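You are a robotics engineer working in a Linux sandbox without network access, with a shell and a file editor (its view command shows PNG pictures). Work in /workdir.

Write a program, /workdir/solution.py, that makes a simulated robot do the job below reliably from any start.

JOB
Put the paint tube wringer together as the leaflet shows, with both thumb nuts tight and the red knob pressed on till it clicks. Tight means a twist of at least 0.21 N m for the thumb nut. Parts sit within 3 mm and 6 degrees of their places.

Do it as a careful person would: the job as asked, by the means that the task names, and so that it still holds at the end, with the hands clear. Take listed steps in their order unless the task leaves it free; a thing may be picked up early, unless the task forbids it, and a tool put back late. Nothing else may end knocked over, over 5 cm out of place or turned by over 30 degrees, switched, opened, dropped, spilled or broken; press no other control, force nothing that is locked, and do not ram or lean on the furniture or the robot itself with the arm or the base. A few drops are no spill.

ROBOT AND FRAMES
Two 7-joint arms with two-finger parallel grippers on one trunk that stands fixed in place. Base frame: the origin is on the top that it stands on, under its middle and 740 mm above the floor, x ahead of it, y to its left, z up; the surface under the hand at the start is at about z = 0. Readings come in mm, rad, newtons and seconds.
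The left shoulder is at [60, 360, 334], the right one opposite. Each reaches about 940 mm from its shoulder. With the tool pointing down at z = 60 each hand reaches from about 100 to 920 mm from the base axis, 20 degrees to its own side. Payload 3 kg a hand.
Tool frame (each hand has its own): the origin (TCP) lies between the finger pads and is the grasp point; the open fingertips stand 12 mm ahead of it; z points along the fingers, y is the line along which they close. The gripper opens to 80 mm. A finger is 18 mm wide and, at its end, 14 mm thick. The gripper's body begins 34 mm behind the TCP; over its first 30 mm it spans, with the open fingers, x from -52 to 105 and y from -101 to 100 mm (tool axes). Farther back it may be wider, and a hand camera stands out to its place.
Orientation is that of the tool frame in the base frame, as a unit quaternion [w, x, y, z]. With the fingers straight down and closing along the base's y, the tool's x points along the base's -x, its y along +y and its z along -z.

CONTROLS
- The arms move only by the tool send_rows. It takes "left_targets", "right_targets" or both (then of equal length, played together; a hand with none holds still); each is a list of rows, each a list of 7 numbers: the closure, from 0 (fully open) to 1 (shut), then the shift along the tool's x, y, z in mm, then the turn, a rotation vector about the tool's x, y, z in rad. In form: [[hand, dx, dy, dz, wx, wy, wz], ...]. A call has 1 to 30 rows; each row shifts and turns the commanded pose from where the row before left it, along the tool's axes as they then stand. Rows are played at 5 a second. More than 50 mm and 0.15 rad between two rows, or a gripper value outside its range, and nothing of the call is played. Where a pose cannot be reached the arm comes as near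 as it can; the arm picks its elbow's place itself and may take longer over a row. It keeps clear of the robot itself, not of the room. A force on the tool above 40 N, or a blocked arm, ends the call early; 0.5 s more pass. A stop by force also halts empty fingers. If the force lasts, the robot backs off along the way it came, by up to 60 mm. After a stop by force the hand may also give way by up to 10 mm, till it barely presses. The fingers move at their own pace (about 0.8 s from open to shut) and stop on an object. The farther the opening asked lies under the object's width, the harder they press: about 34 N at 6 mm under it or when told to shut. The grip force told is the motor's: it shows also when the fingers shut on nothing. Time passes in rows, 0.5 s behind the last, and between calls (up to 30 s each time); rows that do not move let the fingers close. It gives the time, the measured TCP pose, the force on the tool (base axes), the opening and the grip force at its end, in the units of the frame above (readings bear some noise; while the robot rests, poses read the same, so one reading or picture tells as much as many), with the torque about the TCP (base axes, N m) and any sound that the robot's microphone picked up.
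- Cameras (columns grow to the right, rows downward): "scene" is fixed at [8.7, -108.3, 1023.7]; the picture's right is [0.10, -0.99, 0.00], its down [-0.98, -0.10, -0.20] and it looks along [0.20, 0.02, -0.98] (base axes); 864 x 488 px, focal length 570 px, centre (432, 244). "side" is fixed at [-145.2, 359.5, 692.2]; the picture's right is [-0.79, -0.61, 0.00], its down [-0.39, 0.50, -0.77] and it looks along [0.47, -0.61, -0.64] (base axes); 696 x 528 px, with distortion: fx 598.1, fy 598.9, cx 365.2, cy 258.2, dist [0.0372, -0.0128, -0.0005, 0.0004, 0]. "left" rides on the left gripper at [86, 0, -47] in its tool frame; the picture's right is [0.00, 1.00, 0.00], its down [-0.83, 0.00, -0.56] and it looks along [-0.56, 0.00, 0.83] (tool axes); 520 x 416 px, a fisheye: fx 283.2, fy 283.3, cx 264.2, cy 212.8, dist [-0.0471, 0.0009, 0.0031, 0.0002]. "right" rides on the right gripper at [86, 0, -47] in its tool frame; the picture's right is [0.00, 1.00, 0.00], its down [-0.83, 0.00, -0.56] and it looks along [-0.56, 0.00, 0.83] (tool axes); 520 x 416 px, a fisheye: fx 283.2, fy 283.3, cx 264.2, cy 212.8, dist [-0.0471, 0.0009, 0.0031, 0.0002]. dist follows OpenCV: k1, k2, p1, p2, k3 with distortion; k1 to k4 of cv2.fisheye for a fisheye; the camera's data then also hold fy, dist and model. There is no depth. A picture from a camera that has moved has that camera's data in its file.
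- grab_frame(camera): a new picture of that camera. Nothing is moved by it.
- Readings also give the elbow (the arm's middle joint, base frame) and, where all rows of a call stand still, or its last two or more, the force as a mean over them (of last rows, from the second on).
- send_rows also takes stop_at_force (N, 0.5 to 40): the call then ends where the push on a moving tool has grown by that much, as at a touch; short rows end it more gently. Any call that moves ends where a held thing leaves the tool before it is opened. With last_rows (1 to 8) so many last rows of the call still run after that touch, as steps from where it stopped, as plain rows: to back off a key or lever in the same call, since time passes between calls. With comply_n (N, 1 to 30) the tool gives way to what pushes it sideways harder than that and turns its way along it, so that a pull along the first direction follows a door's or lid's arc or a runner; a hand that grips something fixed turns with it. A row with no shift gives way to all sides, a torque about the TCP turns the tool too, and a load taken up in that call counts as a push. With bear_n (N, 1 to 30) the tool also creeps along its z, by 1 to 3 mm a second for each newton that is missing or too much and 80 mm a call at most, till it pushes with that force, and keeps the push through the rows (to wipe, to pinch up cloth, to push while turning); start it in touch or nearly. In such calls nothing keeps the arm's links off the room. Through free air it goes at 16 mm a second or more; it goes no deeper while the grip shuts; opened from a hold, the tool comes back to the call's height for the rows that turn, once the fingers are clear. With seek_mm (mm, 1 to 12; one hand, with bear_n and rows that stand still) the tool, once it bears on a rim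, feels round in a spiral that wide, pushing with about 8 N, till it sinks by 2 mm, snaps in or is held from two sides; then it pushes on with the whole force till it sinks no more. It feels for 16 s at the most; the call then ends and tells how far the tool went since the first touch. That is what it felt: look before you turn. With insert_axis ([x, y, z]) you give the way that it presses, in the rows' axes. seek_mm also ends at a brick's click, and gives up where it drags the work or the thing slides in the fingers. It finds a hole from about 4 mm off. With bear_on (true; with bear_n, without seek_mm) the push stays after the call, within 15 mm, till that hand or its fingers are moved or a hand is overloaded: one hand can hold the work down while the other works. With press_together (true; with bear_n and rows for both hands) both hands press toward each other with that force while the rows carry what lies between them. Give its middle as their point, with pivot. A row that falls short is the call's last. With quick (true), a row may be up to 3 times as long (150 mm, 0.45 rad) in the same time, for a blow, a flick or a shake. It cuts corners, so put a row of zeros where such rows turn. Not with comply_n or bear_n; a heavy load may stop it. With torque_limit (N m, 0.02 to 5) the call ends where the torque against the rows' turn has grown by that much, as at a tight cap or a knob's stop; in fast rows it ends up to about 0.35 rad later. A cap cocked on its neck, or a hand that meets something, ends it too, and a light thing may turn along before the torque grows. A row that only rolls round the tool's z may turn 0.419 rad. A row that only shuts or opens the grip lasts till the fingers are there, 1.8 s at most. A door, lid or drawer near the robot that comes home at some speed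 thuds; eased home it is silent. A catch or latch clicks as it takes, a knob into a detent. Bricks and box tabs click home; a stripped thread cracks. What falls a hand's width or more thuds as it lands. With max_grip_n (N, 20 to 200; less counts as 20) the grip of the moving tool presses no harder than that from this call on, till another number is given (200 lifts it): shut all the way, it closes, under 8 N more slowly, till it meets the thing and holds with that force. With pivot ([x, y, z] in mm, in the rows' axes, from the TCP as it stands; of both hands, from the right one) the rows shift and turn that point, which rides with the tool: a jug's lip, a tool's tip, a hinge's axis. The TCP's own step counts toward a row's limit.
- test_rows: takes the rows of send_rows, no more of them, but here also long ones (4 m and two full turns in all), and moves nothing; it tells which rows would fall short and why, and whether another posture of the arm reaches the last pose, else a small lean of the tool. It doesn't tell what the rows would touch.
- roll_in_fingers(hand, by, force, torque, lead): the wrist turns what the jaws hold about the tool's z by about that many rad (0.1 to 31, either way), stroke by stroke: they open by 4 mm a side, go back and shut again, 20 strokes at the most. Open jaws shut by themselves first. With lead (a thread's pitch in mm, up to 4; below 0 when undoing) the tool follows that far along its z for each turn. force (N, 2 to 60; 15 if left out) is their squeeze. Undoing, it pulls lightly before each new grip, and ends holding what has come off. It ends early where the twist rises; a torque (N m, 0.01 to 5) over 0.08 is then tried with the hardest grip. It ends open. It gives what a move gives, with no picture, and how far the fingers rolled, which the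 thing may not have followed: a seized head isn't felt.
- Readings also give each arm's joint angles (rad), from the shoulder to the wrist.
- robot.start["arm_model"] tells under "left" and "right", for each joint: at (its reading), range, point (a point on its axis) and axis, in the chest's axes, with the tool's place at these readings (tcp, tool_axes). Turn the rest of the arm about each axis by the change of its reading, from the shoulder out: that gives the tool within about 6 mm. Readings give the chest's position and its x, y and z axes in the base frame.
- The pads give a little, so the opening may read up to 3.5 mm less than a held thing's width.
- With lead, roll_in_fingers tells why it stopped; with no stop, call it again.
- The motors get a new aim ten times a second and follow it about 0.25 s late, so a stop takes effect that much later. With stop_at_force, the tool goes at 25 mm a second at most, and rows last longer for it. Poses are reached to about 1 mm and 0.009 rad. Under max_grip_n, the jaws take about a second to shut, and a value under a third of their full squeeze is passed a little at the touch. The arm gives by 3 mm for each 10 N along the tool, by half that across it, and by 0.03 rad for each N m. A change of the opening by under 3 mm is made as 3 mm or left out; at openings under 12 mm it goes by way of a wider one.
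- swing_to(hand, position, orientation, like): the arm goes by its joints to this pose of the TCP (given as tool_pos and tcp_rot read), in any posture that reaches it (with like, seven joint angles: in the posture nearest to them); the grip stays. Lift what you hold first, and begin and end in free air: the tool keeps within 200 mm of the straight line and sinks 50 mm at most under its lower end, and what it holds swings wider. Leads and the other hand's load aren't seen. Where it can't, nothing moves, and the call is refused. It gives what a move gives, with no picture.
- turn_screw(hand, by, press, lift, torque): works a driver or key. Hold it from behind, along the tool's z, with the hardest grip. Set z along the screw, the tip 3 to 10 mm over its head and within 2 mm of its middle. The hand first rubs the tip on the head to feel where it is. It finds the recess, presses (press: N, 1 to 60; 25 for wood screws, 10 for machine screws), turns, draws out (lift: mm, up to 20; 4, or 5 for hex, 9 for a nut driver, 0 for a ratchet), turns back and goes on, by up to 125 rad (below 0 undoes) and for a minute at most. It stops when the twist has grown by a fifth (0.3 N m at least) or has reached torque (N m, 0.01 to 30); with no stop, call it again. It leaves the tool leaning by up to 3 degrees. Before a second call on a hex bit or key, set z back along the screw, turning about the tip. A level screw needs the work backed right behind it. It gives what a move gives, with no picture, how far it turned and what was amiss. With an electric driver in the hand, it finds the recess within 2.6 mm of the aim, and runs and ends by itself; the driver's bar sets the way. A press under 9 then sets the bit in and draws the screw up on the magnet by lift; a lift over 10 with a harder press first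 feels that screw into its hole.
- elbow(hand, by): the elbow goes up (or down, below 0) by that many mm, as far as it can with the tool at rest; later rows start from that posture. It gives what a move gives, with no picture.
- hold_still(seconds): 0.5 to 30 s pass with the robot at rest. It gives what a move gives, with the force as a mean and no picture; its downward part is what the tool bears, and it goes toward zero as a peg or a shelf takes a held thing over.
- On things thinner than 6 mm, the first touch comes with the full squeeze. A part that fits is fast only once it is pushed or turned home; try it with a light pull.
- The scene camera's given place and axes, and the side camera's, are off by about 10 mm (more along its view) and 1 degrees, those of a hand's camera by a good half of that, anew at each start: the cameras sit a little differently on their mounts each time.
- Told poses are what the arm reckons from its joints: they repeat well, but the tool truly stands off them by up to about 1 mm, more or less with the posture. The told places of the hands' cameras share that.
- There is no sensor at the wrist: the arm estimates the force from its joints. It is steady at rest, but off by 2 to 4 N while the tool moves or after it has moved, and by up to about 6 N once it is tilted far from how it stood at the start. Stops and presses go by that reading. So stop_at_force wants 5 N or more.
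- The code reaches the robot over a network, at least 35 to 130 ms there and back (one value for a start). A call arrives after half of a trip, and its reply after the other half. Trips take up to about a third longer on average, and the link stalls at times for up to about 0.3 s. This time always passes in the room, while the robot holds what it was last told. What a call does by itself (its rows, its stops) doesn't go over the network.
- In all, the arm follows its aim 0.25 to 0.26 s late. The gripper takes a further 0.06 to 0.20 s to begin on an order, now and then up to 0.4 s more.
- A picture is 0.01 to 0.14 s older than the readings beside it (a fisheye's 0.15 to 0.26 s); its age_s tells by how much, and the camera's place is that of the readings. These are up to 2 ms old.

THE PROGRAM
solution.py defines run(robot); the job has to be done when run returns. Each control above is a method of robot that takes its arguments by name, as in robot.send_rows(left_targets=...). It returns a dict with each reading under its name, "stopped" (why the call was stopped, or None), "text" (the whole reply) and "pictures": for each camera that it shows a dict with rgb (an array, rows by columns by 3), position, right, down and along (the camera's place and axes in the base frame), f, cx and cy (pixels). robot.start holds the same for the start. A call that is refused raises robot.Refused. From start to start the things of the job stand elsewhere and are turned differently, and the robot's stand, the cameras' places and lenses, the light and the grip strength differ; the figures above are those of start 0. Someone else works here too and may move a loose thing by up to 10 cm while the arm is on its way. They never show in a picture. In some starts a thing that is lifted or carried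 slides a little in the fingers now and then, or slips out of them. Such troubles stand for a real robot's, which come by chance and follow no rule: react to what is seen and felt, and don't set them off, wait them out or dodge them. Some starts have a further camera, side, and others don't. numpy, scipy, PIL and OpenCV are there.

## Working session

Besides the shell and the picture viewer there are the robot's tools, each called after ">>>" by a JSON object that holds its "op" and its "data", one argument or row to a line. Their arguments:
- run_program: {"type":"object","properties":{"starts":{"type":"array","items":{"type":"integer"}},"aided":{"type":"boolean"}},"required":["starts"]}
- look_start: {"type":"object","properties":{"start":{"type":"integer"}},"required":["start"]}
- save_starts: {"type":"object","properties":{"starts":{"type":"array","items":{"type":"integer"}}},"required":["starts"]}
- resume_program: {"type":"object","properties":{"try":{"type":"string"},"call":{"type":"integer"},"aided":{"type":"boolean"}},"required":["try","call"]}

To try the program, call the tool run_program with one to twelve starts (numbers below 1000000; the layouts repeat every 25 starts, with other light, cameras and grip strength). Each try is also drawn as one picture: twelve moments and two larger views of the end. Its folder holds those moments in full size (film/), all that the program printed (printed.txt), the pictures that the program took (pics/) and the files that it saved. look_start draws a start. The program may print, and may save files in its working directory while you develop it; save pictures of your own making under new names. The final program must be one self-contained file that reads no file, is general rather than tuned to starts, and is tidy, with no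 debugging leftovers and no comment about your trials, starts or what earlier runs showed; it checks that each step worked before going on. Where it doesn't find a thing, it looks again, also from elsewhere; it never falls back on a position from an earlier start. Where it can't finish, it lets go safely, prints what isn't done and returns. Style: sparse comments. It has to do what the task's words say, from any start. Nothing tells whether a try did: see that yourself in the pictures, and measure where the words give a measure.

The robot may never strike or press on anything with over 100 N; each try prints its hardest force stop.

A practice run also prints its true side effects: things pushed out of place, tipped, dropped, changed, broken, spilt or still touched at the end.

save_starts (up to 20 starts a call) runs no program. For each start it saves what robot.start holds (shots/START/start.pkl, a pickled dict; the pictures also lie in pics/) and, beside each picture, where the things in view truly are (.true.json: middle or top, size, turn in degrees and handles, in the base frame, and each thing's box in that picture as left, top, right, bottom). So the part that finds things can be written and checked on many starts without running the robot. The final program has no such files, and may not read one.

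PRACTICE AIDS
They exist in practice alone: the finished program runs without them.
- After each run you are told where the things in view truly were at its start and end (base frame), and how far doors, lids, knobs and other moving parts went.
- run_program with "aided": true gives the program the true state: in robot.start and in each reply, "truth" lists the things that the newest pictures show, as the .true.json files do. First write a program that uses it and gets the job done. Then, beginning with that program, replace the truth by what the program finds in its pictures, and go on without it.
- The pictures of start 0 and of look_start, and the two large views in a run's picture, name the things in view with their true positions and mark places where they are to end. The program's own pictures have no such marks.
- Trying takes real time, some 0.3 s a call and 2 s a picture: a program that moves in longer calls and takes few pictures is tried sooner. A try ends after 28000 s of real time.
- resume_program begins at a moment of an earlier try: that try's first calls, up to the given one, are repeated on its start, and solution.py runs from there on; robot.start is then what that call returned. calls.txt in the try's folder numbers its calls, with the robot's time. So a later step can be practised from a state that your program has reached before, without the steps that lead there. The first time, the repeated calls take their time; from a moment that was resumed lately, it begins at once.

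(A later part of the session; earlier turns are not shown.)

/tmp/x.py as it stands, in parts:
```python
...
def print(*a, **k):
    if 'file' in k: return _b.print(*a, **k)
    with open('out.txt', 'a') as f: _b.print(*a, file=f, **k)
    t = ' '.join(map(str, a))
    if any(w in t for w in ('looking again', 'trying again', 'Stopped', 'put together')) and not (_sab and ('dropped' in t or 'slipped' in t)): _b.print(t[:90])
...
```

```bash
cd /workdir; cat src/j_job.py
```

```text
# ---------------------------------------------------------------- the job

PITCH, THREAD = 1.0, 8.7
RUN_DOWN_TORQUE = 0.25
NIP_TORQUES = (0.42, 0.33, 0.27)


def plane_along(point, normal, direction):
    """Axes at a point with z along the normal and y as near as can be to the direction."""
    x = np.cross(direction, normal)
    x /= np.linalg.norm(x)
    return pose(point, np.array([x, np.cross(normal, x), normal]).T)


def squared(in_hand):
    """The closing fingers turn a part till its nearest axis lies along their way."""
    axis = in_hand[:3, np.abs(in_hand[1, :3]).argmax()]
    return nudge(np.r_[0, 0, 0, np.cross(axis, EY) * np.sign(axis[1])]) @ in_hand


def short_of(arm, target, way):
    return (target - arm.tool)[:3, 3] @ way


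class Job(Scout):
    def __init__(self, robot):
        super().__init__(robot)
        self.grips = {}

    def shifts_of(self, parts, room):
        """Ways to take any of the parts, to put it down more handily and nearer to the right way up."""
        picks = []
        for turning, (arm, toll), part in product((True, False), ((self.right, 11), (self.left, 13)), parts):
            stage, rest = part.kind.lie(part.place)
            toll += 10 * (stage + part.shifts) + 14 * (not turning)
            if (turning or stage) and all(move.cost > toll + 4 for move in picks):
                self.park(room.other(arm))
                if turning:
                    rest = next(better for lower, better in part.kind.rests if lower == max(stage - 1, 0))
                for move in shift_picks(room, arm, part, rest, self.random):
                    move.cost += toll
                    picks.append(move)
        return cheapest(picks)

    def hemmed_in(self):
        """Ways to take a part from beside the frame that would be hard to get at once the wringer has grown."""
        room, kinds = self.room, [kind for kind, _ in STEPS]
        for part in room.loose():
            turn_at = kinds.index(part.kind)
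            if turn_at and not part.cleared and np.linalg.norm((part.place - room.frame)[:2, 3]) < 170:
                later, done = copy.copy(room), STEPS[:turn_at + (kinds.count(part.kind) > 1)]
                later.parts = ([Part(kind, room.frame @ seat) for kind, seat in done]
                               + [other for other in room.parts if kinds.index(other.kind) >= turn_at])
                cost = min((move.cost for move in self.shifts_of([part], later)), default=np.inf)
                picks = self.shifts_of([part], room) if cost > 19 else []
                print('hemmed', part.kind.name, round(cost, 1), picks and round(picks[0].cost, 1))  # dbg
                if picks and picks[0].cost < cost - 2:
                    return picks
                part.cleared = True
        return []

    def choose(self, kind, seat):
        """The best ways to take a part of this kind straight to its seat, or else to shift it or another."""
        room = self.room
        parts = [part for part in room.loose() if part.kind is kind]
        self.grips, picks = {}, self.hemmed_in() if room.parts == room.loose() else []
        if picks:
            return picks
        for arm, toll in ((self.right, 0), (self.left, 3)):
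            self.park(room.other(arm))
            self.grips[arm] = [(cost + toll, *rest) for cost, *rest in seat_grips(room, arm, parts[0], seat)]
            for part in parts:
                picks += direct_picks(room, arm, part, part.place, self.grips[arm])
            if picks and cheapest(picks)[0].cost < 11 + 10 * min(part.shifts for part in parts):
                return cheapest(picks)
        if any(self.grips.values()):
            picks += self.shifts_of(parts, room)
            if not picks:
                self.draw_out(parts[0])
        if not picks:
            self.grips = {}
            points = [part.middle for part in parts] + [room.frame[:3, 3]]
            picks = self.shifts_of([other for other in room.loose() if other not in parts and not other.shifts
                                    and np.linalg.norm(other.middle - points, axis=1).min() < 130], room)
        if not picks:
            raise Failed(f'no hand can get at the {kind.name}')
        return cheapest(picks)

    def draw_out(self, part):
        """Draws a part that cannot be gripped where it lies out into the open, if there is a way."""
        for arm in self.room.arms:
            self.park(self.room.other(arm))
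            moves = drag_moves(self.room, arm, part)
            if moves:
                arm.open_to(0)
                above, touch, end = self.travel(arm, moves).path
                arm.way_out.append(above)
                arm.move(shift(z=-min(14, part.middle[2] + 2)) @ touch, speed=25, stop_at_force=6)
                print('  drag from', (arm.tool - touch)[:3, 3].round(1), (end - touch)[:3, 3].round(), arm.force)  # dbg
                arm.move(pose((end - touch)[:3, 3]) @ arm.tool, speed=25, bear_n=8, stop_at_force=15)
                print('  drag to', (arm.tool - end)[:3, 3].round(1), arm.force, arm.reply['stopped'])  # dbg
                arm.way_out[-1] = shift(z=45) @ arm.tool
                self.lose(part, (part.middle + end[:3, 3]) / 2)
                raise Failed(f'the {part.kind.name} had to be drawn into the open')

    def hover(self, picks):
        """Goes over a part and looks at it again. Returns the move, or None if that has to be planned anew."""
        room, arm = self.room, picks[0].arm
        self.park(room.other(arm))
        if not arm.calibrated:
            self.calibrate(arm)
        arm.open_to(picks[0].opening)
        move = self.travel(arm, [move for move in picks if move.arm is arm and move.opening == picks[0].opening])
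        part, kind, blockers = move.part, move.part.kind, room.things(move.part, holders=False)
        self.focus, yaw = part.middle, heading(arm.tool)
        print(kind.name, arm.side, 'direct' if move.rest is None else 'shift', round(move.cost, 1), 'at', arm.reply['clock'])  # dbg
        for aside in (None, 0, 120):
            view = self.look(arm) if aside is None else self.view_of(arm, part.middle, yaw + aside, 100, blockers)
            if view.shows(kind.shape, move.place, blockers):
                place, score = locate(kind.shape, move.place, [view], blockers, square(10), 12)
                print(f'  above: {score:.2f}', step_of(inverse(move.place) @ place).round(2))  # dbg
                moved = max(apart(place, move.place)) > 3.5
                if score > (CERTAIN if moved else LIKELY):
                    break
        else:
            room.parts.remove(part)
            raise Failed(f'the {kind.name} is not where it was')
        self.note(part, place)
        if moved:
            return None
        move.view = view
        return move if aside is None else self.travel(arm, [move])

    def take(self, move):
        arm, part, kind = move.arm, move.part, move.part.kind
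        place, blockers = part.place, self.room.things(part, holders=False)
        arm.settle_at(pose(move.lift) @ place @ move.hold, 100, 0.6)
        arm.feel_to(place @ move.hold)
        view = self.look(arm)
        if view.shows(kind.shape, place, blockers):
            place, _ = fit(kind.shape, place, [move.view, view], blockers, (2, 2, 1.5, 0.3, 0.3, 2), 6)
            place, edges = fit(kind.shape, place, [view], blockers, (0.5, 0.5, 0.5, 0.3, 0.3, 1), 3)
            print(f'  down: {edges:.2f}', step_of(inverse(part.place) @ place).round(2))  # dbg
            if edges < 0.55 and likeness(kind.shape, place, [view], blockers)[1][0] < 0.25:
                raise Failed(f'the {kind.name} is not between the fingers')
            if apart(arm.tool, place @ move.hold)[0] > 0.5:
                arm.move(place @ move.hold, speed=25, stop_at_force=8)
        arm.in_hand = arm.as_taken = squared(inverse(arm.tool) @ place)
        arm.open_to(0)
        arm.play(arm.still(2))
        if not max(move.width - 5, 1) < arm.width < (move.width + 3 if move.rest is None else move.opening - 1):
            raise Failed(f'the fingers did not close well on the {kind.name}')
        arm.held, arm.held_width = part, arm.width

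    def lift(self, arm):
        part, way_out = arm.held, list(arm.way_out)
        arm.back_out()
        self.check_grip(arm)
        if arm.reply['stopped']:
            self.let_go(arm, 6)
            arm.way_out = way_out
            self.lose(part, part.middle)
            raise Failed(f'the {part.kind.name} does not come free')

    def check_grip(self, arm):
        part = arm.held
        if arm.width < arm.held_width - min(4, arm.held_width / 2):
            arm.held = None
            self.lose(part, arm.tool[:3, 3])
            raise Failed(f'the {part.kind.name} slipped out of the fingers')

    def lose(self, part, near):
        self.room.parts.remove(part)
        self.tumbled.add(part.kind)
        self.focus, self.dismissed = near, []

    def inspect_load(self, arm, view):
        """Finds how the held part sits in the fingers, where it may have slid or turned."""
        self.check_grip(arm)
        kind, tool, blockers = arm.held.kind, view.tool, self.room.things()
        if not view.shows(kind.shape, tool @ arm.in_hand, blockers):
            return
        pivot = plane_along(carry(tool, (0, 0, 5)), tool[:3, 1], -EZ)
        # From so close, bright parts mirror their surroundings, and only edges count.
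        shape = kind.shape.colourless()
        place, score = judge(shape, tool @ arm.in_hand, [view], blockers, (0.7, 1, 1, 0.6, 0.6, 1), 3, pivot)
        for span, angle, gain in (((-2, 2, -2, 12), 14, 0.05), ((-6, 6, -6, 14), 40, 0.15)):
            slid, better = locate(shape, tool @ arm.as_taken, [view], blockers, span, angle,
                                  (0.7, 4, 1.2, 0.8, 0.8, angle / 3), pivot)
            print(f'  in hand: {score:.2f}/{better:.2f}', end='')  # dbg
            if better > score + gain:
                place, score = slid, better
            if score > 0.78:
                break
        if score < 0.6:
            raise Failed(f'the {kind.name} has moved in the fingers')
        arm.in_hand = inverse(tool) @ place
        print('', (arm.in_hand[:3, 3] - arm.as_taken[:3, 3]).round(1), np.degrees(rotvec(arm.in_hand[:3, :3] @ arm.as_taken[:3, :3].T)).round(1), end='')  # dbg

    def align(self, arm, seat):
        """Places the held part and the frame from one picture, and returns the frame's place."""
        room, view = self.room, self.look(arm)
        self.inspect_load(arm, view)
        blockers = room.things(frame=False) + arm.held.kind.boxes.at(arm.tool @ arm.in_hand, 1.5)
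        spread = 1.5, 1.5, 1.5, 0.2, 0.2, 0.4
        frame, share = fit(FRAME_SHAPE, room.frame, [view], blockers, spread, 4, room.frame @ seat)
        print(f'  frame: {share:.2f}', step_of(inverse(room.frame) @ frame)[:3].round(1))  # dbg
        return frame if share > 0.3 else room.frame

    def let_go(self, arm, play):
        arm.open_to(min(arm.width + 1 + play, 80))
        arm.play(arm.still(2))
        arm.held = None

    def put_down(self, arm, rest, choosy):
        room, part, kind = self.room, arm.held, arm.held.kind
        moves = put_moves(room, arm, part, rest, inverse(arm.in_hand), arm.width, arm.q)
        if choosy and kind.stage(rest) == 0:
            for move in moves[:12]:
                move.cost += min((pick.cost for each, grips in self.grips.items()
                                  for pick in direct_picks(room, each, part, move.place, grips)), default=30)
            moves = cheapest(moves[:12])
        move = self.travel(arm, moves)
        place = move.path[-1] @ arm.in_hand
        with contextlib.suppress(Failed):
            self.inspect_load(arm, self.look(arm))
        if not arm.held:
            raise Failed(f'the {kind.name} slipped out of the fingers')
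        arm.way_out.append(arm.tool)
        down = place @ inverse(arm.in_hand)
        arm.move(shift(z=40) @ down, shift(z=-2) @ down, speed=50, stop_at_force=6)
        print('  put down', (arm.tool @ arm.in_hand - place)[:3, 3].round(1), move.place[:3, 3].round())  # dbg
        if choosy and (arm.tool @ arm.in_hand - place)[2, 3] > 4:
            room.clutter += kind.boxes.at(move.place, 15)
            raise Failed(f'something lies under the {kind.name}')
        self.let_go(arm, 8)
        arm.back_out()
        turned = kind.stage(part.place) > 0
        part.place, part.lift, part.shifts, part.cleared = move.place, LIFT * EZ, part.shifts + 1, True
        view, blockers, score = self.look(arm), room.things(part), 1
        if view.shows(kind.shape, part.place, blockers):
            part.place, score = locate(kind.shape, move.place, [view], blockers, square(10), 45)
            print(f'  lies: {score:.2f}', step_of(inverse(move.place) @ part.place).round(2))  # dbg
        if turned or score < CERTAIN:
            self.lose(part, move.place[:3, 3])
            raise Failed(f'the {kind.name} may not lie as it was put down')

    def present(self, arm, seat):
        """Brings the held part up to its seat. Returns where the tool has to go from there, and which way."""
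        room, hold = self.room, inverse(arm.in_hand)
        choices = (seat_moves(room, arm, arm.held, seat, spin(hold[:3, 1], tilt) @ hold, arm.width + 1, 0)
                   for tilt in (0, 1.5, -1.5, 3, -3))
        move = self.travel(arm, next(filter(None, choices), []))
        *approach, release = [inverse(room.frame) @ tool @ arm.in_hand for tool in move.path]
        frame = self.align(arm, seat)
        for place in approach[1:]:
            arm.feel_to(frame @ place @ inverse(arm.in_hand))
        frame = self.align(arm, seat)
        arm.settle_at(frame @ approach[-1] @ inverse(arm.in_hand), 20, 0.3)
        arm.way_out.append(arm.tool)
        way = frame[:3, :3] @ (release - approach[-1])[:3, 3]
        return frame @ release @ inverse(arm.in_hand), way / np.linalg.norm(way)

    def engage(self, arm, seat):
        """Gets the held part into its seat, or a nut on to its stud. Returns the tool's pose there, and the way."""
        part = arm.held
        to_go = (self.room.frame @ seat - part.place)[:3, 3]
        if part.kind is NUT and np.linalg.norm(to_go[:2]) < 3 and abs(to_go[2]) < THREAD:
            return pose(to_go * EZ) @ arm.tool, -EZ
        self.lift(arm)
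        part.place = self.room.frame @ seat
        push = {NUT: self.start_nut, KNOB: self.press_on}.get(part.kind, self.slide_in)
        for tries_left in (2, 1, 0):
            try:
                target, way = self.present(arm, seat)
                push(arm, target, way)
                return target, way
            except Failed as trouble:
                if not (tries_left and arm.held):
                    raise
                print(f'{trouble}; trying again')
                self.check_grip(arm)
                arm.back_out()
                arm.move(shift(z=25) @ arm.tool, speed=50, stop_at_force=15)
                self.inspect_load(arm, self.look(arm))

    def mount(self, arm, seat):
        part = arm.held
        target, way = self.engage(arm, seat)
        part.place = self.room.frame @ seat
        if part.kind is NUT:
            self.tighten(arm, target, way)
        else:
            self.let_go(arm, 6)
        arm.back_out()
        # The nut's twist and the knob's click have already told that they are home.
        if part.kind not in (NUT, KNOB) and not self.is_seated(arm, part, LIKELY):
            raise Failed(f'the {part.kind.name} does not sit in its place')
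        part.mounted = True

    def slide_in(self, arm, target, way):
        # A part that is let go above its seat meets nothing that it could be pressed against.
        beyond = 0 if apart(target @ arm.in_hand, arm.held.place)[0] > 3 else 2
        for _ in range(4):
            before = short_of(arm, target, way)
            arm.move(pose((before + beyond) * way) @ arm.tool, speed=15, stop_at_force=14)
            print('  in:', bool(arm.reply['stopped']), (arm.tool - target)[:3, 3].round(1), arm.force)  # dbg
            self.check_grip(arm)
            if short_of(arm, target, way) > max(1.5, before - 1):
                arm.press(way, 12, 3)
                print('  seek:', (arm.tool - target)[:3, 3].round(1), tail(arm))  # dbg
            if short_of(arm, target, way) < 1.5:
                return
        if short_of(arm, target, way) > 4:
            raise Failed(f'the {arm.held.kind.name} does not go in')

    def start_nut(self, arm, target, way):
        arm.move(target, speed=15, stop_at_force=6)
        print('  touch:', (arm.tool - target)[:3, 3].round(1), arm.force)  # dbg
        if short_of(arm, target, way) > THREAD:
            arm.press(way, 8, 3)
            print('  seek:', (arm.tool - target)[:3, 3].round(1), tail(arm))  # dbg
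        self.check_grip(arm)
        if not 2 < short_of(arm, target, way) < THREAD:
            raise Failed('the thumb nut does not go on its stud')

    def tighten(self, arm, target, way):
        """Runs the nut down and nips it up as hard as the fingers' grip allows."""
        part, arm.held, to_go = arm.held, None, short_of(arm, target, way)
        home, axis = arm.tool[:3, 3] + to_go * way, arm.tool[:3, 2]

        def centre(height):
            # The hand creeps over the strokes, and the wrist ends them against its limits.
            unwind = spin(EZ, 0 if reached else -70)
            arm.open_to(arm.held_width + 16)
            arm.move(plane_along(home - height * way, axis, arm.tool[:3, 1]) @ unwind, speed=50, stop_at_force=8)

        for _ in range(10):
            reached = arm.roll(by=31, lead=PITCH, torque=RUN_DOWN_TORQUE)
            to_go -= PITCH * arm.reply['fingers rolled'] / (2 * np.pi)
            if to_go < (2.5 if reached else -2):
                centre(0.5)
                if any(arm.roll(by=1.2, force=60, torque=torque) for torque in NIP_TORQUES):
                    return
            centre(3.5)
        self.lose(part, part.middle)
        raise Failed('the thumb nut does not get tight')

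    def press_on(self, arm, target, way):
        arm.clicked = False
        arm.move(target, speed=15, stop_at_force=8)
        print('  touch:', (arm.tool - target)[:3, 3].round(1), arm.force)  # dbg
        for _ in range(3):
            arm.press(way, 30, 3)
            print('  press:', (arm.tool - target)[:3, 3].round(1), arm.force, arm.clicked, tail(arm))  # dbg
            if arm.clicked:
                return
            self.check_grip(arm)
        raise Failed('the red knob does not click')

    def is_seated(self, arm, part, least):
        """Looks for a part in its seat. If it is not home, it is noted where it is seen, or else as lost."""
        room, kind, seated = self.room, part.kind, part.place
        outer, *_, before, last = (room.frame[:3, :3] @ out[:3, 3] for out in kind.entries[0][1])
        blockers, pivot = room.things(part), plane_along(part.middle, room.frame[:3, 0], before - last)
        views, place, score, part.lift = [self.look(arm)], seated, 0, outer
        for yaws in ((), (0, 130, -130)):
            views = [view for view in views + self.views_of(arm, part.middle, yaws, 110, room.things(part, frame=False))
                     if view.shows(kind.shape, seated, blockers)]
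            if views:
                place, score = locate(kind.shape, seated, views, blockers, (-1, 1, -2, 22), 10,
                                      (1, 6, 0.7, 1, 2, 4), pivot)
            distance, angle = apart(place, seated)
            print(f'  seated: {score:.2f}', len(views), (place - seated)[:3, 3].round(1), round(angle, 1))  # dbg
            if score > least and distance < 2.8 and angle < 5:
                return True
        part.place, self.focus = place, part.middle
        if score < SURE or (place - seated)[:3, 3] @ pivot[:3, 1] < -3:
            self.lose(part, part.middle)
        return False

    def fell_in(self, kind, seat):
        """Tells whether a part that slipped out over its seat has gone home by itself."""
        part = Part(kind, self.room.frame @ seat)
        near = np.linalg.norm((part.middle - self.focus)[:2]) < 70
        if not (near and kind in self.tumbled and kind in self.missing()):
            return False
        self.room.parts.append(part)
        part.mounted = self.is_seated(self.right, part, SURE) and kind not in (NUT, KNOB)
        return part.mounted

    def empty_hands(self):
        self.pause()
        for arm in self.room.arms:
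            part = arm.held
            with contextlib.suppress(Failed):
                if part:
                    self.check_grip(arm)
                    arm.back_out()
                    upward = (arm.tool @ arm.in_hand)[2, :3]
                    _, rest = max(part.kind.rests, key=lambda entry: entry[1][2, :3] @ upward)
                    self.put_down(arm, rest, False)
            if arm.held:
                arm.way_out.append(arm.tool)
                arm.move(shift(z=-arm.tool[2, 3]) @ arm.tool, speed=50, stop_at_force=6)
                self.lose(part, arm.tool[:3, 3])
            if arm.closure == 1:
                self.let_go(arm, 6)
            arm.back_out()

    def recover(self, kind, seat):
        """Gets the hands empty and clear and takes stock anew. Tells whether the step turns out to be done."""
        self.empty_hands()
        self.park(self.left)
        self.room.surveyed, focus = False, self.focus
        done = self.fell_in(kind, seat)
        views = self.views_of(self.right, focus * [1, 1, 0], (0, 110, -110), 190)
        self.refresh(views)
        self.search(views)
        return done

    def step(self, kind, seat):
        troubled, searches_left = False, 3
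        for _ in range(20):
            try:
                if troubled and self.recover(kind, seat):
                    return
                troubled = False
                if all(part.kind is not kind for part in self.room.loose()):
                    if not searches_left:
                        raise Stuck(f'the {kind.name} was not found')
                    searches_left -= 1
                    self.tumbled.add(kind)
                    raise Failed(f'no {kind.name} is in sight')
                move = self.hover(self.choose(kind, seat))
                if move is None:
                    continue
                self.take(move)
                if move.rest is None:
                    return self.mount(move.arm, seat)
                self.lift(move.arm)
                self.put_down(move.arm, move.rest, True)
            except (Failed, self.robot.Refused) as trouble:
                print(f'{trouble}; looking again')
                troubled = True
        raise Stuck(f'the {kind.name} could not be mounted')


def tail(arm):  # dbg
    return arm.reply['text'].split('chest axes')[-1].split('\n', 1)[-1].replace('\n', ' | ')[:300]  # dbg
  # dbg
  # dbg
def run(robot):
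    job, steps = Job(robot), list(STEPS)
    try:
        job.survey()
        while steps:
            job.step(*steps[0])
            steps.pop(0)
        print('The wringer is put together.')
    except Exception as trouble:
        print(f'Stopped, since {trouble}. Not done:', ', '.join(kind.name for kind, _ in steps))
    with contextlib.suppress(Failed, robot.Refused):
        job.empty_hands()
        job.park(job.left)
        job.park(job.right)
```

```bash
cd /workdir; ls runs | tail -8; sed -n 255,280p runs/046_start2020/calls.txt; cat solution.py; cat src/a_math.py; grep -n "def stand_off" -A22 src/*.py
```

```text
046_start1612
046_start1714
046_start1816
046_start1918
046_start2020
046_start2122
047_start2020
048_start2020
255 379.1 s grab_frame
256 380.4 s send_rows
257 381.7 s send_rows
258 385.7 s send_rows
259 451.7 s roll_in_fingers
260 452.5 s send_rows
261 456.3 s send_rows
262 518.3 s roll_in_fingers
263 519.1 s send_rows
264 522.9 s send_rows
265 538.0 s roll_in_fingers
266 538.8 s send_rows
267 539.7 s send_rows
268 552.7 s roll_in_fingers
269 557.5 s send_rows
270 558.3 s send_rows
271 559.1 s send_rows
272 561.4 s send_rows
273 563.0 s swing_to
274 564.1 s hold_still
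275 566.9 s swing_to
276 569.4 s swing_to
277 570.5 s hold_still
278 570.5 s grab_frame
279 574.8 s swing_to
280 575.8 s hold_still
def run(robot):
    print(robot.start['text'][:900])
    robot.hold_still(seconds=0.5)
    for c in ('scene', 'side', 'right'):
        robot.grab_frame(camera=c)
"""Puts the paint tube wringer together, guided by the hand cameras. Lengths are in mm."""
import contextlib
import copy
from itertools import product

import cv2
import numpy as np
from scipy.linalg import block_diag
from scipy.spatial.transform import Rotation

EX, EY, EZ = np.eye(3)
HAND_DOWN = np.diag([-1.0, 1.0, -1.0, 1.0])


class Failed(Exception):
    """Something did not work out, and may be tried again."""


class Stuck(Exception):
    """The job cannot be finished."""


# ---------------------------------------------------------------- poses

def turn(axis, angle):
    x, y, z = axis / np.linalg.norm(axis)
    k = np.array([[0, -z, y], [z, 0, -x], [-y, x, 0]])
    angle = np.asarray(angle, float)[..., None, None]
    return np.eye(3) + np.sin(angle) * k + (1 - np.cos(angle)) * (k @ k)


def pose(position=(0, 0, 0), rotation=np.eye(3)):
    position = np.asarray(position, float)
    out = np.zeros(np.broadcast_shapes(position.shape[:-1], rotation.shape[:-2]) + (4, 4))
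    out[..., :3, :3], out[..., :3, 3], out[..., 3, 3] = rotation, position, 1
    return out


def shift(x=0.0, y=0.0, z=0.0):
    return pose((x, y, z))


def spin(axis, degrees):
    return pose(rotation=turn(axis, np.radians(degrees)))


def inverse(t):
    return np.linalg.inv(t)


def rotate(rotation, vector):
    return np.einsum('...ij,...j->...i', rotation, vector)


def carry(t, points):
    return np.asarray(points, float) @ t[:3, :3].T + t[:3, 3]


def rotvec(rotation):
    return Rotation.from_matrix(rotation).as_rotvec()


def nudge(step):
    return pose(step[..., :3], Rotation.from_rotvec(step[..., 3:]).as_matrix())


def step_of(t):
    return np.r_[t[:3, 3], rotvec(t[:3, :3])]


def between(a, b, fraction):
    w = rotvec(a[:3, :3].T @ b[:3, :3])
    return pose(a[:3, 3] + fraction * (b[:3, 3] - a[:3, 3]),
                a[:3, :3] @ Rotation.from_rotvec(fraction * w).as_matrix())


def apart(a, b):
    """Distance and angle in degrees between two poses."""
    return (np.linalg.norm(a[:3, 3] - b[:3, 3]),
            np.degrees(np.linalg.norm(rotvec(a[:3, :3].T @ b[:3, :3]))))


def sampled(waypoints, step):
    out = [waypoints[0]]
    for a, b in zip(waypoints, waypoints[1:]):
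        distance, angle = apart(a, b)
        n = max(1, int(np.ceil(max(distance, 2 * angle) / step)))
        out += [between(a, b, (i + 1) / n) for i in range(n)]
    return np.array(out)


def stand_off(tool, outer):
    """How far an empty hand has to keep back, to pass a part when its fingers close askew to the way from outer."""
    way = (outer - tool)[:3, 3]
    return pose(-20 * abs(tool[:3, 1] @ way) / max(np.linalg.norm(way), 5) * tool[:3, 2])


def heading(t):
    return np.degrees(np.arctan2(-t[0, 1], t[1, 1]))


src/a_math.py:92:def stand_off(tool, outer):
src/a_math.py-93-    """How far an empty hand has to keep back, to pass a part when its fingers close askew to the way from outer."""
src/a_math.py-94-    way = (outer - tool)[:3, 3]
src/a_math.py-95-    return pose(-20 * abs(tool[:3, 1] @ way) / max(np.linalg.norm(way), 5) * tool[:3, 2])
src/a_math.py-96-
src/a_math.py-97-
src/a_math.py-98-def heading(t):
src/a_math.py-99-    return np.degrees(np.arctan2(-t[0, 1], t[1, 1]))
src/a_math.py-100-
src/a_math.py-101-
```

```bash
cd /workdir; cat src/i_survey.py
```

```text
# ---------------------------------------------------------------- getting about and looking round

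LENS_SPREAD = [4, 4, 6, 0.6, 0.6, 0.6]
SWEEP = [(-50, 300, -90), (0, 300, -90), (50, 300, -90), (50, 300, 90), (0, 300, 90), (-50, 300, 90)]
SEARCH_ORDER = (LONG_ROLLER, SHORT_ROLLER, KNOB, BRIDGE, GUIDE, BLOCK, NUT)
FAINT, LIKELY, SURE, CERTAIN, CLEAR = 0.3, 0.45, 0.55, 0.66, 0.75


class Scout:
    def __init__(self, robot):
        self.robot = robot
        self.right, self.left = Arm(robot, 'right'), Arm(robot, 'left')
        self.room = Room([self.right, self.left])
        self.random = np.random.default_rng(0)
        self.tumbled, self.dismissed = set(), []
        self.focus = self.right.tool[:3, 3]

    def pause(self):
        reply = self.robot.hold_still(seconds=0.5)
        for arm in self.room.arms:
            arm.read(reply)

    def look(self, arm):
        self.pause()
        return View(self.robot.grab_frame(camera=arm.side)['pictures'][arm.side], arm, self.room.other(arm))

    def travel(self, arm, moves):
        """Takes the arm to the start of one of the moves, in a posture from which it can go through with it."""
        space = self.room.space(arm)
        for move in moves[:4]:
            tried = []
            for q in move.postures:
                if len(tried) == 3 or any(np.abs(q - other).max() < 0.5 for other in tried):
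                    continue
                tried.append(q)
                route = space.route(arm.q, q, arm.held is not None, self.random)
                if (route is not None and all(arm.swing(waypoint) for waypoint in route[:-1])
                        and arm.swing(q, move.path[0]) and (len(move.path) == 1 or arm.can_follow(move.path[1:]))):
                    return move
                print('  [no way]', route is None, end=' ')  # dbg
        raise Failed(f'the {arm.side} arm found no way')

    def go_to_any(self, arm, choices):
        self.travel(arm, feasible(self.room.space(arm), [Move(cost, [tool], arm.q) for cost, tool in choices], 3, 8))

    def view_of(self, arm, point, yaw, distance, blockers):
        """Goes to see a point from above, with the hand turned by about this yaw."""
        blockers = blockers + arm.links().without_near(arm.tool[:3, 3], 250)
        choices = []
        for turned, lean, further in product(range(-180, 180, 30), (0, 15, -20, -40), (0, 50)):
            tool = grip(point, yaw + turned, lean, distance + further)
            if not blockers.hide(point[None], carry(tool, CAMERA_AT))[0]:
                choices.append((max(lean / 8, -lean / 20) + further / 25 + abs(turned) / 15, tool))
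        self.go_to_any(arm, choices)
        return self.look(arm)

    def views_of(self, arm, point, yaws, distance=130, blockers=None):
        views, blockers = [], blockers or self.room.things().without_near(point, 8)
        for yaw in yaws:
            with contextlib.suppress(Failed):
                views.append(self.view_of(arm, point, yaw, distance, blockers))
        return views

    def park(self, arm):
        side = 1 if arm is self.left else -1
        if apart(arm.tool, arm.parked)[0] > 5:
            self.go_to_any(arm, [(abs(bearing - 40) / 20 + abs(yaw) / 90,
                                  pose(arm.chain.foot) @ spin(EZ, side * bearing) @ grip((330, 0, 420), yaw, 0, 0))
                                 for bearing in (40, 20, 0) for yaw in (0, 45, -45)])
            arm.parked = arm.tool

    def sweep(self, stations):
        views, foot = [], pose(self.right.chain.foot)
        for bearing, radius, yaw in stations:
            with contextlib.suppress(Failed):
                self.go_to_any(self.right, [
                    (cost, foot @ spin(EZ, bearing + offset) @ grip((radius, 0, height), yaw, -12, 0))
                    for cost, offset, height in ((0, 0, 305), (2, 0, 340), (4, -0.2 * bearing, 340))])
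                views.append(self.look(self.right))
        return views

    def random_sweep(self):
        return self.sweep([(bearing + self.random.uniform(-12, 12), self.random.uniform(280, 400),
                            self.random.choice([-140, -90, -45, 0, 45, 90, 140])) for bearing in range(-75, 76, 30)])

    def survey(self):
        self.left.move(shift(z=max(0, 390 - self.left.tool[2, 3])) @ self.left.tool)
        self.park(self.left)
        views = self.sweep(SWEEP)
        for tries_left in (2, 1, 0):
            try:
                self.find_table(views)
                self.find_leaflet(views)
                views += self.find_frame(views)
                break
            except Failed:
                if not tries_left:
                    raise
                views += self.random_sweep()
        self.find_table(views)
        self.find_leaflet(views)
        self.search(views)

    def find_table(self, views):
        chart = Chart(views, Boxes(), (-200, 900, -1200, self.room.span[3]), 0)
        bare = cv2.morphologyEx((chart.blend('table') > 0.7).astype(np.uint8), cv2.MORPH_OPEN, np.ones((15, 15)))
        xs, ys = (chart.corner[axis] + CELL * np.flatnonzero(bare.sum(axis) * CELL > 100) for axis in (0, 1))
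        if not len(xs) or not len(ys):
            raise Failed('the table was not found')
        self.room.span = (xs[0], xs[-1] - 10, ys[0] + 10, self.room.span[3])

    def find_leaflet(self, views):
        """The leaflet stands on the table like a tent; its foot shows as a long straight end of the bare top."""
        room = self.room
        chart = Chart(views, Boxes(), (200, room.span[1] - 90, room.span[2], room.span[3] + 200), 0)
        covered = chart.blend('grey') * ~chart.bare()
        strip = np.array([(0, -210), (40, -210), (40, 210), (0, 210)])
        found = [guess for guess in chart.search(covered, [strip], range(-30, 31, 2), 0.15, 3)
                 if guess[1, 3] < room.span[3] - 100]
        if found:
            place, score = judge(LEAFLET_SHAPE, found[0], views, Boxes(), (15, 30, 1, 0.3, 2, 5), 20)
            print('leaflet', round(score, 2), place[:2, 3].round(), round(heading(place)))  # dbg
            room.leaflet = place if score > 0.25 else None

    def find_frame(self, views):
        room = self.room
        chart = Chart(views, room.things(), room.field(), 8)
        plate = FRAME_SHAPE.solids[0].corners[:, :2] - FRAME_SHAPE.middle[:2]
        for guess in chart.search(chart.blend('blue'), [plate], range(-90, 90, 5), 0.3, 2):
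            room.frame = guess @ shift(*-FRAME_SHAPE.middle[:2])
            with contextlib.suppress(Failed):
                return self.calibrate(self.right)
        room.frame = None
        raise Failed('the frame was not found')

    def calibrate(self, arm):
        """Fits the way the arm's camera sits on its mount, and with the first camera the frame's place."""
        room, middle = self.room, shift(*FRAME_SHAPE.middle[:2])
        views = self.views_of(arm, carry(room.frame, FRAME_SHAPE.middle), (90, 0, -90, 180), blockers=room.fixtures())
        if len(views) < 2:
            raise Failed(f'the {arm.side} camera cannot get over the frame')
        blockers, results = room.things(frame=False), []
        for attempt in range(24):
            scatter = self.random.normal(size=8) * [3, 3, 5, 0, 0, 0, 4, 4] * (attempt > 0)
            turned = (0, 0, 180, 0, 90, -90)[attempt % 6] * (arm is self.right)
            arm.lens = nudge(scatter[:6])
            place = guess = room.frame @ middle @ shift(*scatter[6:]) @ spin(EZ, turned) @ inverse(middle)
            for reach in (20, 10, 6):
                place, share = fit(FRAME_SHAPE, place, views, blockers, (15, 15, 0.7, 0.3, 0.3, 20), reach,
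                                   expected=guess, lens_spread=LENS_SPREAD)
            results.append((share, place, arm.lens))
            if share > 0.62:
                break
        share, place, arm.lens = max(results, key=lambda result: result[0])
        print(f'{arm.side} camera fitted, share {share:.2f}', attempt, step_of(arm.lens).round(3), place[:3, 3].round(1), round(heading(place), 2))  # dbg
        if share < 0.45:
            raise Failed(f'the {arm.side} camera does not make out the frame')
        arm.calibrated = True
        if arm is self.right:
            room.frame = place
        return views

    def missing(self):
        needed, known = [kind for kind, _ in STEPS], [part.kind for part in self.room.parts]
        return [kind for kind in SEARCH_ORDER for _ in range(needed.count(kind) - known.count(kind))]

    def refresh(self, views):
        """Brings the places of the loose parts up to date, and forgets those that are seen to be gone."""
        room = self.room
        for part in room.loose():
            kind, blockers = part.kind, room.things(part)
            near = [view for view in nearest(views, part.middle, blockers)
                    if np.linalg.norm(view.camera[:3, 3] - part.middle) < 330
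                    and view.shows(kind.shape, part.place, blockers)]
            if near:
                place, score = locate(kind.shape, part.place, near, blockers, square(6), 8)
                if score > (LIKELY if max(apart(place, part.place)) < 4 else CERTAIN):
                    self.note(part, place)
                else:
                    print('  gone:', kind.name, round(score, 2))  # dbg
                    room.parts.remove(part)
                    room.clutter += kind.boxes.at(part.place)

    def search(self, views):
        """Finds the parts that are missing, looking on from elsewhere if need be."""
        self.room.surveyed = False
        for lap in range(3):
            if (lap or not views) and self.missing():
                views = views[-12:] + self.random_sweep()
            for kind in self.missing():
                self.find_part(kind, views, lap > 0 or kind in self.tumbled, lap > 0)
        self.room.surveyed = True

    def find_part(self, kind, views, any_rest, raised):
        room = self.room
        rests = [kind.stocked] + [rest for _, rest in kind.rests if any_rest and rest is not kind.stocked]
        holders = kind not in (LONG_ROLLER, SHORT_ROLLER, KNOB)
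        things, taken = room.things(), room.things(frame=False, holders=holders and not any_rest)
        floors = [(0, room.field())] + [(height, np.repeat(middle, 2) + square(100))
                                        for height, middle in room.ledges() if raised]
        found = [(Part(kind, place), score) for (height, span), rest in product(floors, rests)
                 for place, score in detect(kind, shift(z=height) @ rest, views, things, span) if score > FAINT]
        found = [(part, score) for part, score in found if part.overlap(taken) < (0.4 if any_rest else 0.15)]

        def promise(candidate):
            part, score = candidate
            letdowns = sum(np.linalg.norm(part.middle - point) < 20 for other, point in self.dismissed if other is kind)
            distance = min(np.linalg.norm(part.middle - view.camera[:3, 3]) for view in views)
            return score - 0.2 * letdowns - any_rest * distance / 1000

        print(kind.name, [(round(float(score), 2), *part.middle[:2].round().tolist()) for part, score in sorted(found, key=promise)[::-1][:3]])  # dbg
        for _ in range(3):
            if not found:
                return
            part, score = max(found, key=promise)
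            point = part.middle
            if score < CERTAIN or any_rest:
                part.place, score = self.examine(kind, point, rests, any_rest)
            if score > SURE and part.overlap(room.things(holders=holders)) < 0.15:
                room.parts.append(part)
                return self.note(part, part.place)
            self.dismissed.append((kind, point))
            found = [(other, score) for other, score in found if np.linalg.norm(other.middle - point) > 20]

    def examine(self, kind, point, rests, may_lean):
        """Looks closely from three sides to tell in which rest, and where exactly, a part lies."""
        room, shape = self.room, kind.shape
        views, blockers = self.views_of(self.right, point, (50, -70, 170), 85), room.things(holders=False)
        heights = [0] + [height for height, middle in room.ledges() if np.abs(point[:2] - middle).max() < 80]

        def best(guesses, spread):
            guesses = [shift(*(point - carry(guess, shape.middle))[:2]) @ guess for guess in guesses]
            results = [identify(kind, guess, views, blockers, 13, spread) for guess in guesses]
            print('  examined', [round(float(score), 2) for _, score in results])  # dbg
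            return max(results, key=lambda result: result[1])

        place, score = best([shift(z=height) @ rest for height, rest in product(heights, rests)], RESTING)
        if may_lean and FAINT < score < CLEAR:
            leaning, better = best([shape.grounded(spin(axis, angle) @ rest) for (_, rest), axis, angle
                                    in product(kind.rests, (EX, EY), (-28, -12, 12, 28))], LEANING)
            if better > max(CERTAIN, score + 0.1):
                return leaning, better
        return place, score

    def note(self, part, place):
        room, height = self.room, place[2, 3]
        part.place = place
        level = shift(*place[:3, 3]) @ spin(EZ, heading(place))
        if part.kind is LONG_ROLLER and 22 < height < 27:
            room.cradle = level @ shift(-28)
        elif part.kind is SHORT_ROLLER and 22 < height < 27 and room.cradle is not None:
            room.cradle = level @ spin(EZ, 180 * (level[:3, 0] @ room.cradle[:3, 0] < 0)) @ shift(28)
        elif part.kind is KNOB and 26 < height < 32:
            room.chock = level
```

```bash
cd /workdir; cat > solution.py <<'EOF'
def run(robot):
    s = robot.start
    for k in ('clock', 'right_tool_pos', 'right_tcp_rot', 'right_joint angles', 'right_gripper_width', 'stopped'):
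        print(k, s.get(k))
    print(s['text'].split('chest axes')[-1][:700])
    print(s['text'][:200])
EOF
grep -n "NUT = " -A14 src/f_kinds.py; grep -n "def seat_moves" -A32 src/h_plan.py
```

```text
109:NUT = Kind(
110-    'thumb nut',
111-    Shape([rod(0, 0, 13.7, 4.5, 15), rod(0, 0, 8.6, 0, 4.5), hole(0, 0, 3.6, 14, 15), hole(0, 0, 3.3, 1, 0)],
112-          1.2, 'black', EZ, underside='brass'),
113-    Boxes((-14, 14, -14, 14, 0, 15)),
114-    [(0, low_grip(0, 0, 0, 0, 2.5), 28)], [Pinch(patch(x=(-3, 3), z=(5, 14.5)), 0, 28)],
115-    YAWS, YAWS, [(0, [shift(z=30), shift(z=15), shift()])], [UPRIGHT, (1, spin(EY, 90)), (2, spin(EY, 180))])
116-GUIDE = Kind(
117-    'tube guide',
118-    Shape([cuboid(-26, 26, s * 24.9, s * 28, 0, 16) for s in SIDES] + [cuboid(-26, 26, -24.9, 24.9, 0, 6.2)]
119-          + [hole(0, s * PEG_Y, 3.1, *levels) for s in SIDES for levels in ((5.2, 6.2), (1, 0))],
120-          1.6, 'steel', polished=True),
121-    Boxes((-26, 26, -28, 28, 0, 6), (-26, 26, 25, 28, 0, 16), (-26, 26, -28, -25, 0, 16)),
122-    [(abs(lean) / 20 - x / 12 + tip / 5, low_grip(x, 0, yaw, lean * s, tip), 56)
123-     for yaw, s in ((0, 1), (180, -1)) for x in (-5, -10, -15, -19) for lean in (0, 4, 8, 14, 22) for tip in (2, 6)]
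125:def seat_moves(room, arm, part, seat, hold, width, least=1.0):
126-    kind = part.kind
127-    moves = [Move(cost + extra, [room.frame @ seat @ out @ twist @ hold for out in entry], arm.q if arm.held else None)
128-             for cost, twist in kind.seat_turns for extra, entry in kind.entries]
129-    return feasible(room.space(arm, width + 6, part), moves, 3 if arm.held else 1, least)
130-
131-
132-def seat_grips(room, arm, part, seat):
133-    """The grips of one width with which this arm can mount the part: (cost, hold, width, posture at the seat)."""
134-    found = []
135-    for cost, hold, width in part.kind.grips:
136-        if not found or width == found[0][2]:
137-            found += [(cost + move.cost, hold, width, move.postures[0])
138-                      for move in seat_moves(room, arm, part, seat, hold, width, 1.8)[:1]]
139-    return found
140-
141-
142-def pick_move(cost, place, hold, near, lift, **purpose):
143-    return Move(cost, [pose(lift) @ place @ hold, place @ hold], near, place=place, hold=hold, lift=lift, **purpose)
144-
145-
146-def direct_picks(room, arm, part, place, grips):
147-    """Ways to take the part from a place with a grip that also serves to mount it."""
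148-    found = []
149-    for play, penalty in ((6, 0), (3, 2)):
150-        if grips and not found:
151-            opening = grips[0][2] + 2 * play
152-            moves = [pick_move(cost + extra + penalty, place @ twist, hold, near, part.lift,
153-                               arm=arm, part=part, width=width, opening=opening, rest=None)
154-                     for cost, hold, width, near in grips for extra, twist in part.kind.pick_turns]
155-            clear = table_gap(np.array([move.path[-1] for move in moves]), opening) > 1
156-            found = feasible(room.space(arm, opening, part), [move for move, good in zip(moves, clear) if good], 2)
157-    return found
```

>>> {"op": "resume_program", "data": {
  "try": "046_start2020",
  "call": 268
}}

```text
start 2020: the program ran to its end; ended at 603 s after 0 calls; force stops 0; side effects: none; picture: runs/049_start2020/film.png
truly, at the start (base frame, mm): long axle roller middle [133.0, -167.0, 24.0], turned -27.0 degrees; short axle roller middle [87.0, -133.0, 24.0], turned -27.0 degrees; brass pressure block middle [239.0, -563.0, 9.0], turned -129.0 degrees; brass pressure block middle [281.0, -524.0, 9.0], turned 65.0 degrees; bridge plate middle [316.0, -434.0, 4.0], turned -82.0 degrees; tube guide middle [420.0, -252.0, 8.0], turned -94.0 degrees; thumb nut middle [160.0, -561.0, 8.0], turned -29.0 degrees; thumb nut middle [117.0, -624.0, 8.0], turned -155.0 degrees; red hand knob middle [263.0, -11.0, 29.0], turned 76.0 degrees; wringer leaflet middle [594.0, -209.0, 133.0], turned -99.0 degrees; wheel chock middle [266.0, 2.0, 12.0], turned -104.0 degrees
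truly, at the end (base frame, mm): long axle roller middle [310.0, -260.0, 44.0], turned 0.0 degrees; short axle roller middle [310.0, -251.0, 68.0], turned 0.0 degrees; brass pressure block middle [310.0, -205.0, 81.0], turned -90.0 degrees; brass pressure block middle [310.0, -295.0, 81.0], turned 90.0 degrees; bridge plate middle [310.0, -249.0, 95.0], turned -90.0 degrees; tube guide middle [420.0, -252.0, 8.0], turned -94.0 degrees; thumb nut middle [160.0, -561.0, 8.0], turned -29.0 degrees; thumb nut middle [327.0, -205.0, 106.0], turned 154.0 degrees; red hand knob middle [263.0, -11.0, 29.0], turned 76.0 degrees; wheel chock middle [266.0, 2.0, 12.0], turned -104.0 degrees; roller cradle middle [113.0, -146.0, 14.0], turned -117.0 degrees; wringer leaflet middle [594.0, -209.0, 133.0], turned -99.0 degrees; pink mold half middle [306.0, 508.0, 13.0], turned -87.0 degrees; mold board middle [310.0, 680.0, 45.0], turned -90.0 degrees; pressure plate middle [399.0, 455.0, 5.0], turned -92.0 degrees; wooden wedge middle [255.0, 428.0, 8.0], turned -87.0 degrees
clock 603.1
right_tool_pos [325.2, -204.6, 116.9]
right_tcp_rot [0.002, 0.166, 0.986, -0.003]
right_joint angles [0.007, -0.239, 0.651, 3.002, 0.396, 0.36, 0.606]
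right_gripper_width 42.7
stopped None
: [[1.0, 0.0, 0.0], [0.0, 1.0, 0.0], [0.0, 0.0, 1.0]]
head pan, tilt: [-0.51, 1.166]
fingers rolled: 1.204
strokes: 2
clock: 603.1
left_tool_pos: [312.8, 571.8, 420.1]
left_tcp_rot: [-0.001, -0.343, 0.939, 0.001]
left_wrist_force: [0.3, -0.8, -2.4]
left_mean force: [0.35, -0.71, -2.44]
left_moment: [0.28, -0.04, 0.0]
```

>>> {"op": "resume_program", "data": {
  "try": "046_start2020",
  "call": 269
}}

```text
start 2020: the program ran to its end; ended at 609 s after 0 calls; force stops 0; side effects: none; picture: runs/050_start2020/film.png
truly, at the start (base frame, mm): long axle roller middle [133.0, -167.0, 24.0], turned -27.0 degrees; short axle roller middle [87.0, -133.0, 24.0], turned -27.0 degrees; brass pressure block middle [239.0, -563.0, 9.0], turned -129.0 degrees; brass pressure block middle [281.0, -524.0, 9.0], turned 65.0 degrees; bridge plate middle [316.0, -434.0, 4.0], turned -82.0 degrees; tube guide middle [420.0, -252.0, 8.0], turned -94.0 degrees; thumb nut middle [160.0, -561.0, 8.0], turned -29.0 degrees; thumb nut middle [117.0, -624.0, 8.0], turned -155.0 degrees; red hand knob middle [263.0, -11.0, 29.0], turned 76.0 degrees; wringer leaflet middle [594.0, -209.0, 133.0], turned -99.0 degrees; wheel chock middle [266.0, 2.0, 12.0], turned -104.0 degrees
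truly, at the end (base frame, mm): long axle roller middle [310.0, -260.0, 44.0], turned 0.0 degrees; short axle roller middle [310.0, -251.0, 68.0], turned 0.0 degrees; brass pressure block middle [310.0, -205.0, 81.0], turned -90.0 degrees; bridge plate middle [310.0, -249.0, 95.0], turned -90.0 degrees; tube guide middle [420.0, -252.0, 8.0], turned -94.0 degrees; thumb nut middle [160.0, -561.0, 8.0], turned -29.0 degrees; thumb nut middle [327.0, -205.0, 106.0], turned 154.0 degrees; red hand knob middle [263.0, -11.0, 29.0], turned 76.0 degrees; wheel chock middle [266.0, 2.0, 12.0], turned -104.0 degrees; roller cradle middle [113.0, -146.0, 14.0], turned -117.0 degrees; wringer leaflet middle [594.0, -209.0, 133.0], turned -99.0 degrees; pink mold half middle [306.0, 508.0, 13.0], turned -87.0 degrees; mold board middle [310.0, 680.0, 45.0], turned -90.0 degrees; blue mold half middle [216.0, 508.0, 10.0], turned -87.0 degrees; pressure plate middle [399.0, 455.0, 5.0], turned -92.0 degrees; wooden wedge middle [255.0, 428.0, 8.0], turned -87.0 degrees
clock 608.7
right_tool_pos [325.2, -204.3, 129.3]
right_tcp_rot [0.005, 0.936, 0.352, -0.001]
right_joint angles [-0.623, -1.178, 1.508, 2.887, 1.398, 1.203, 2.075]
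right_gripper_width 42.7
stopped None
: [[1.0, 0.0, 0.0], [0.0, 1.0, 0.0], [0.0, 0.0, 1.0]]
head pan, tilt: [-0.51, 1.166]
clock: 608.7
left_tool_pos: [312.9, 571.8, 420.1]
left_tcp_rot: [-0.001, -0.343, 0.939, 0.001]
left_wrist_force: [0.2, -0.7, -2.4]
left_moment: [0.26, -0.07, -0.01]
left_gripper_width: 80.1
left_finge
```

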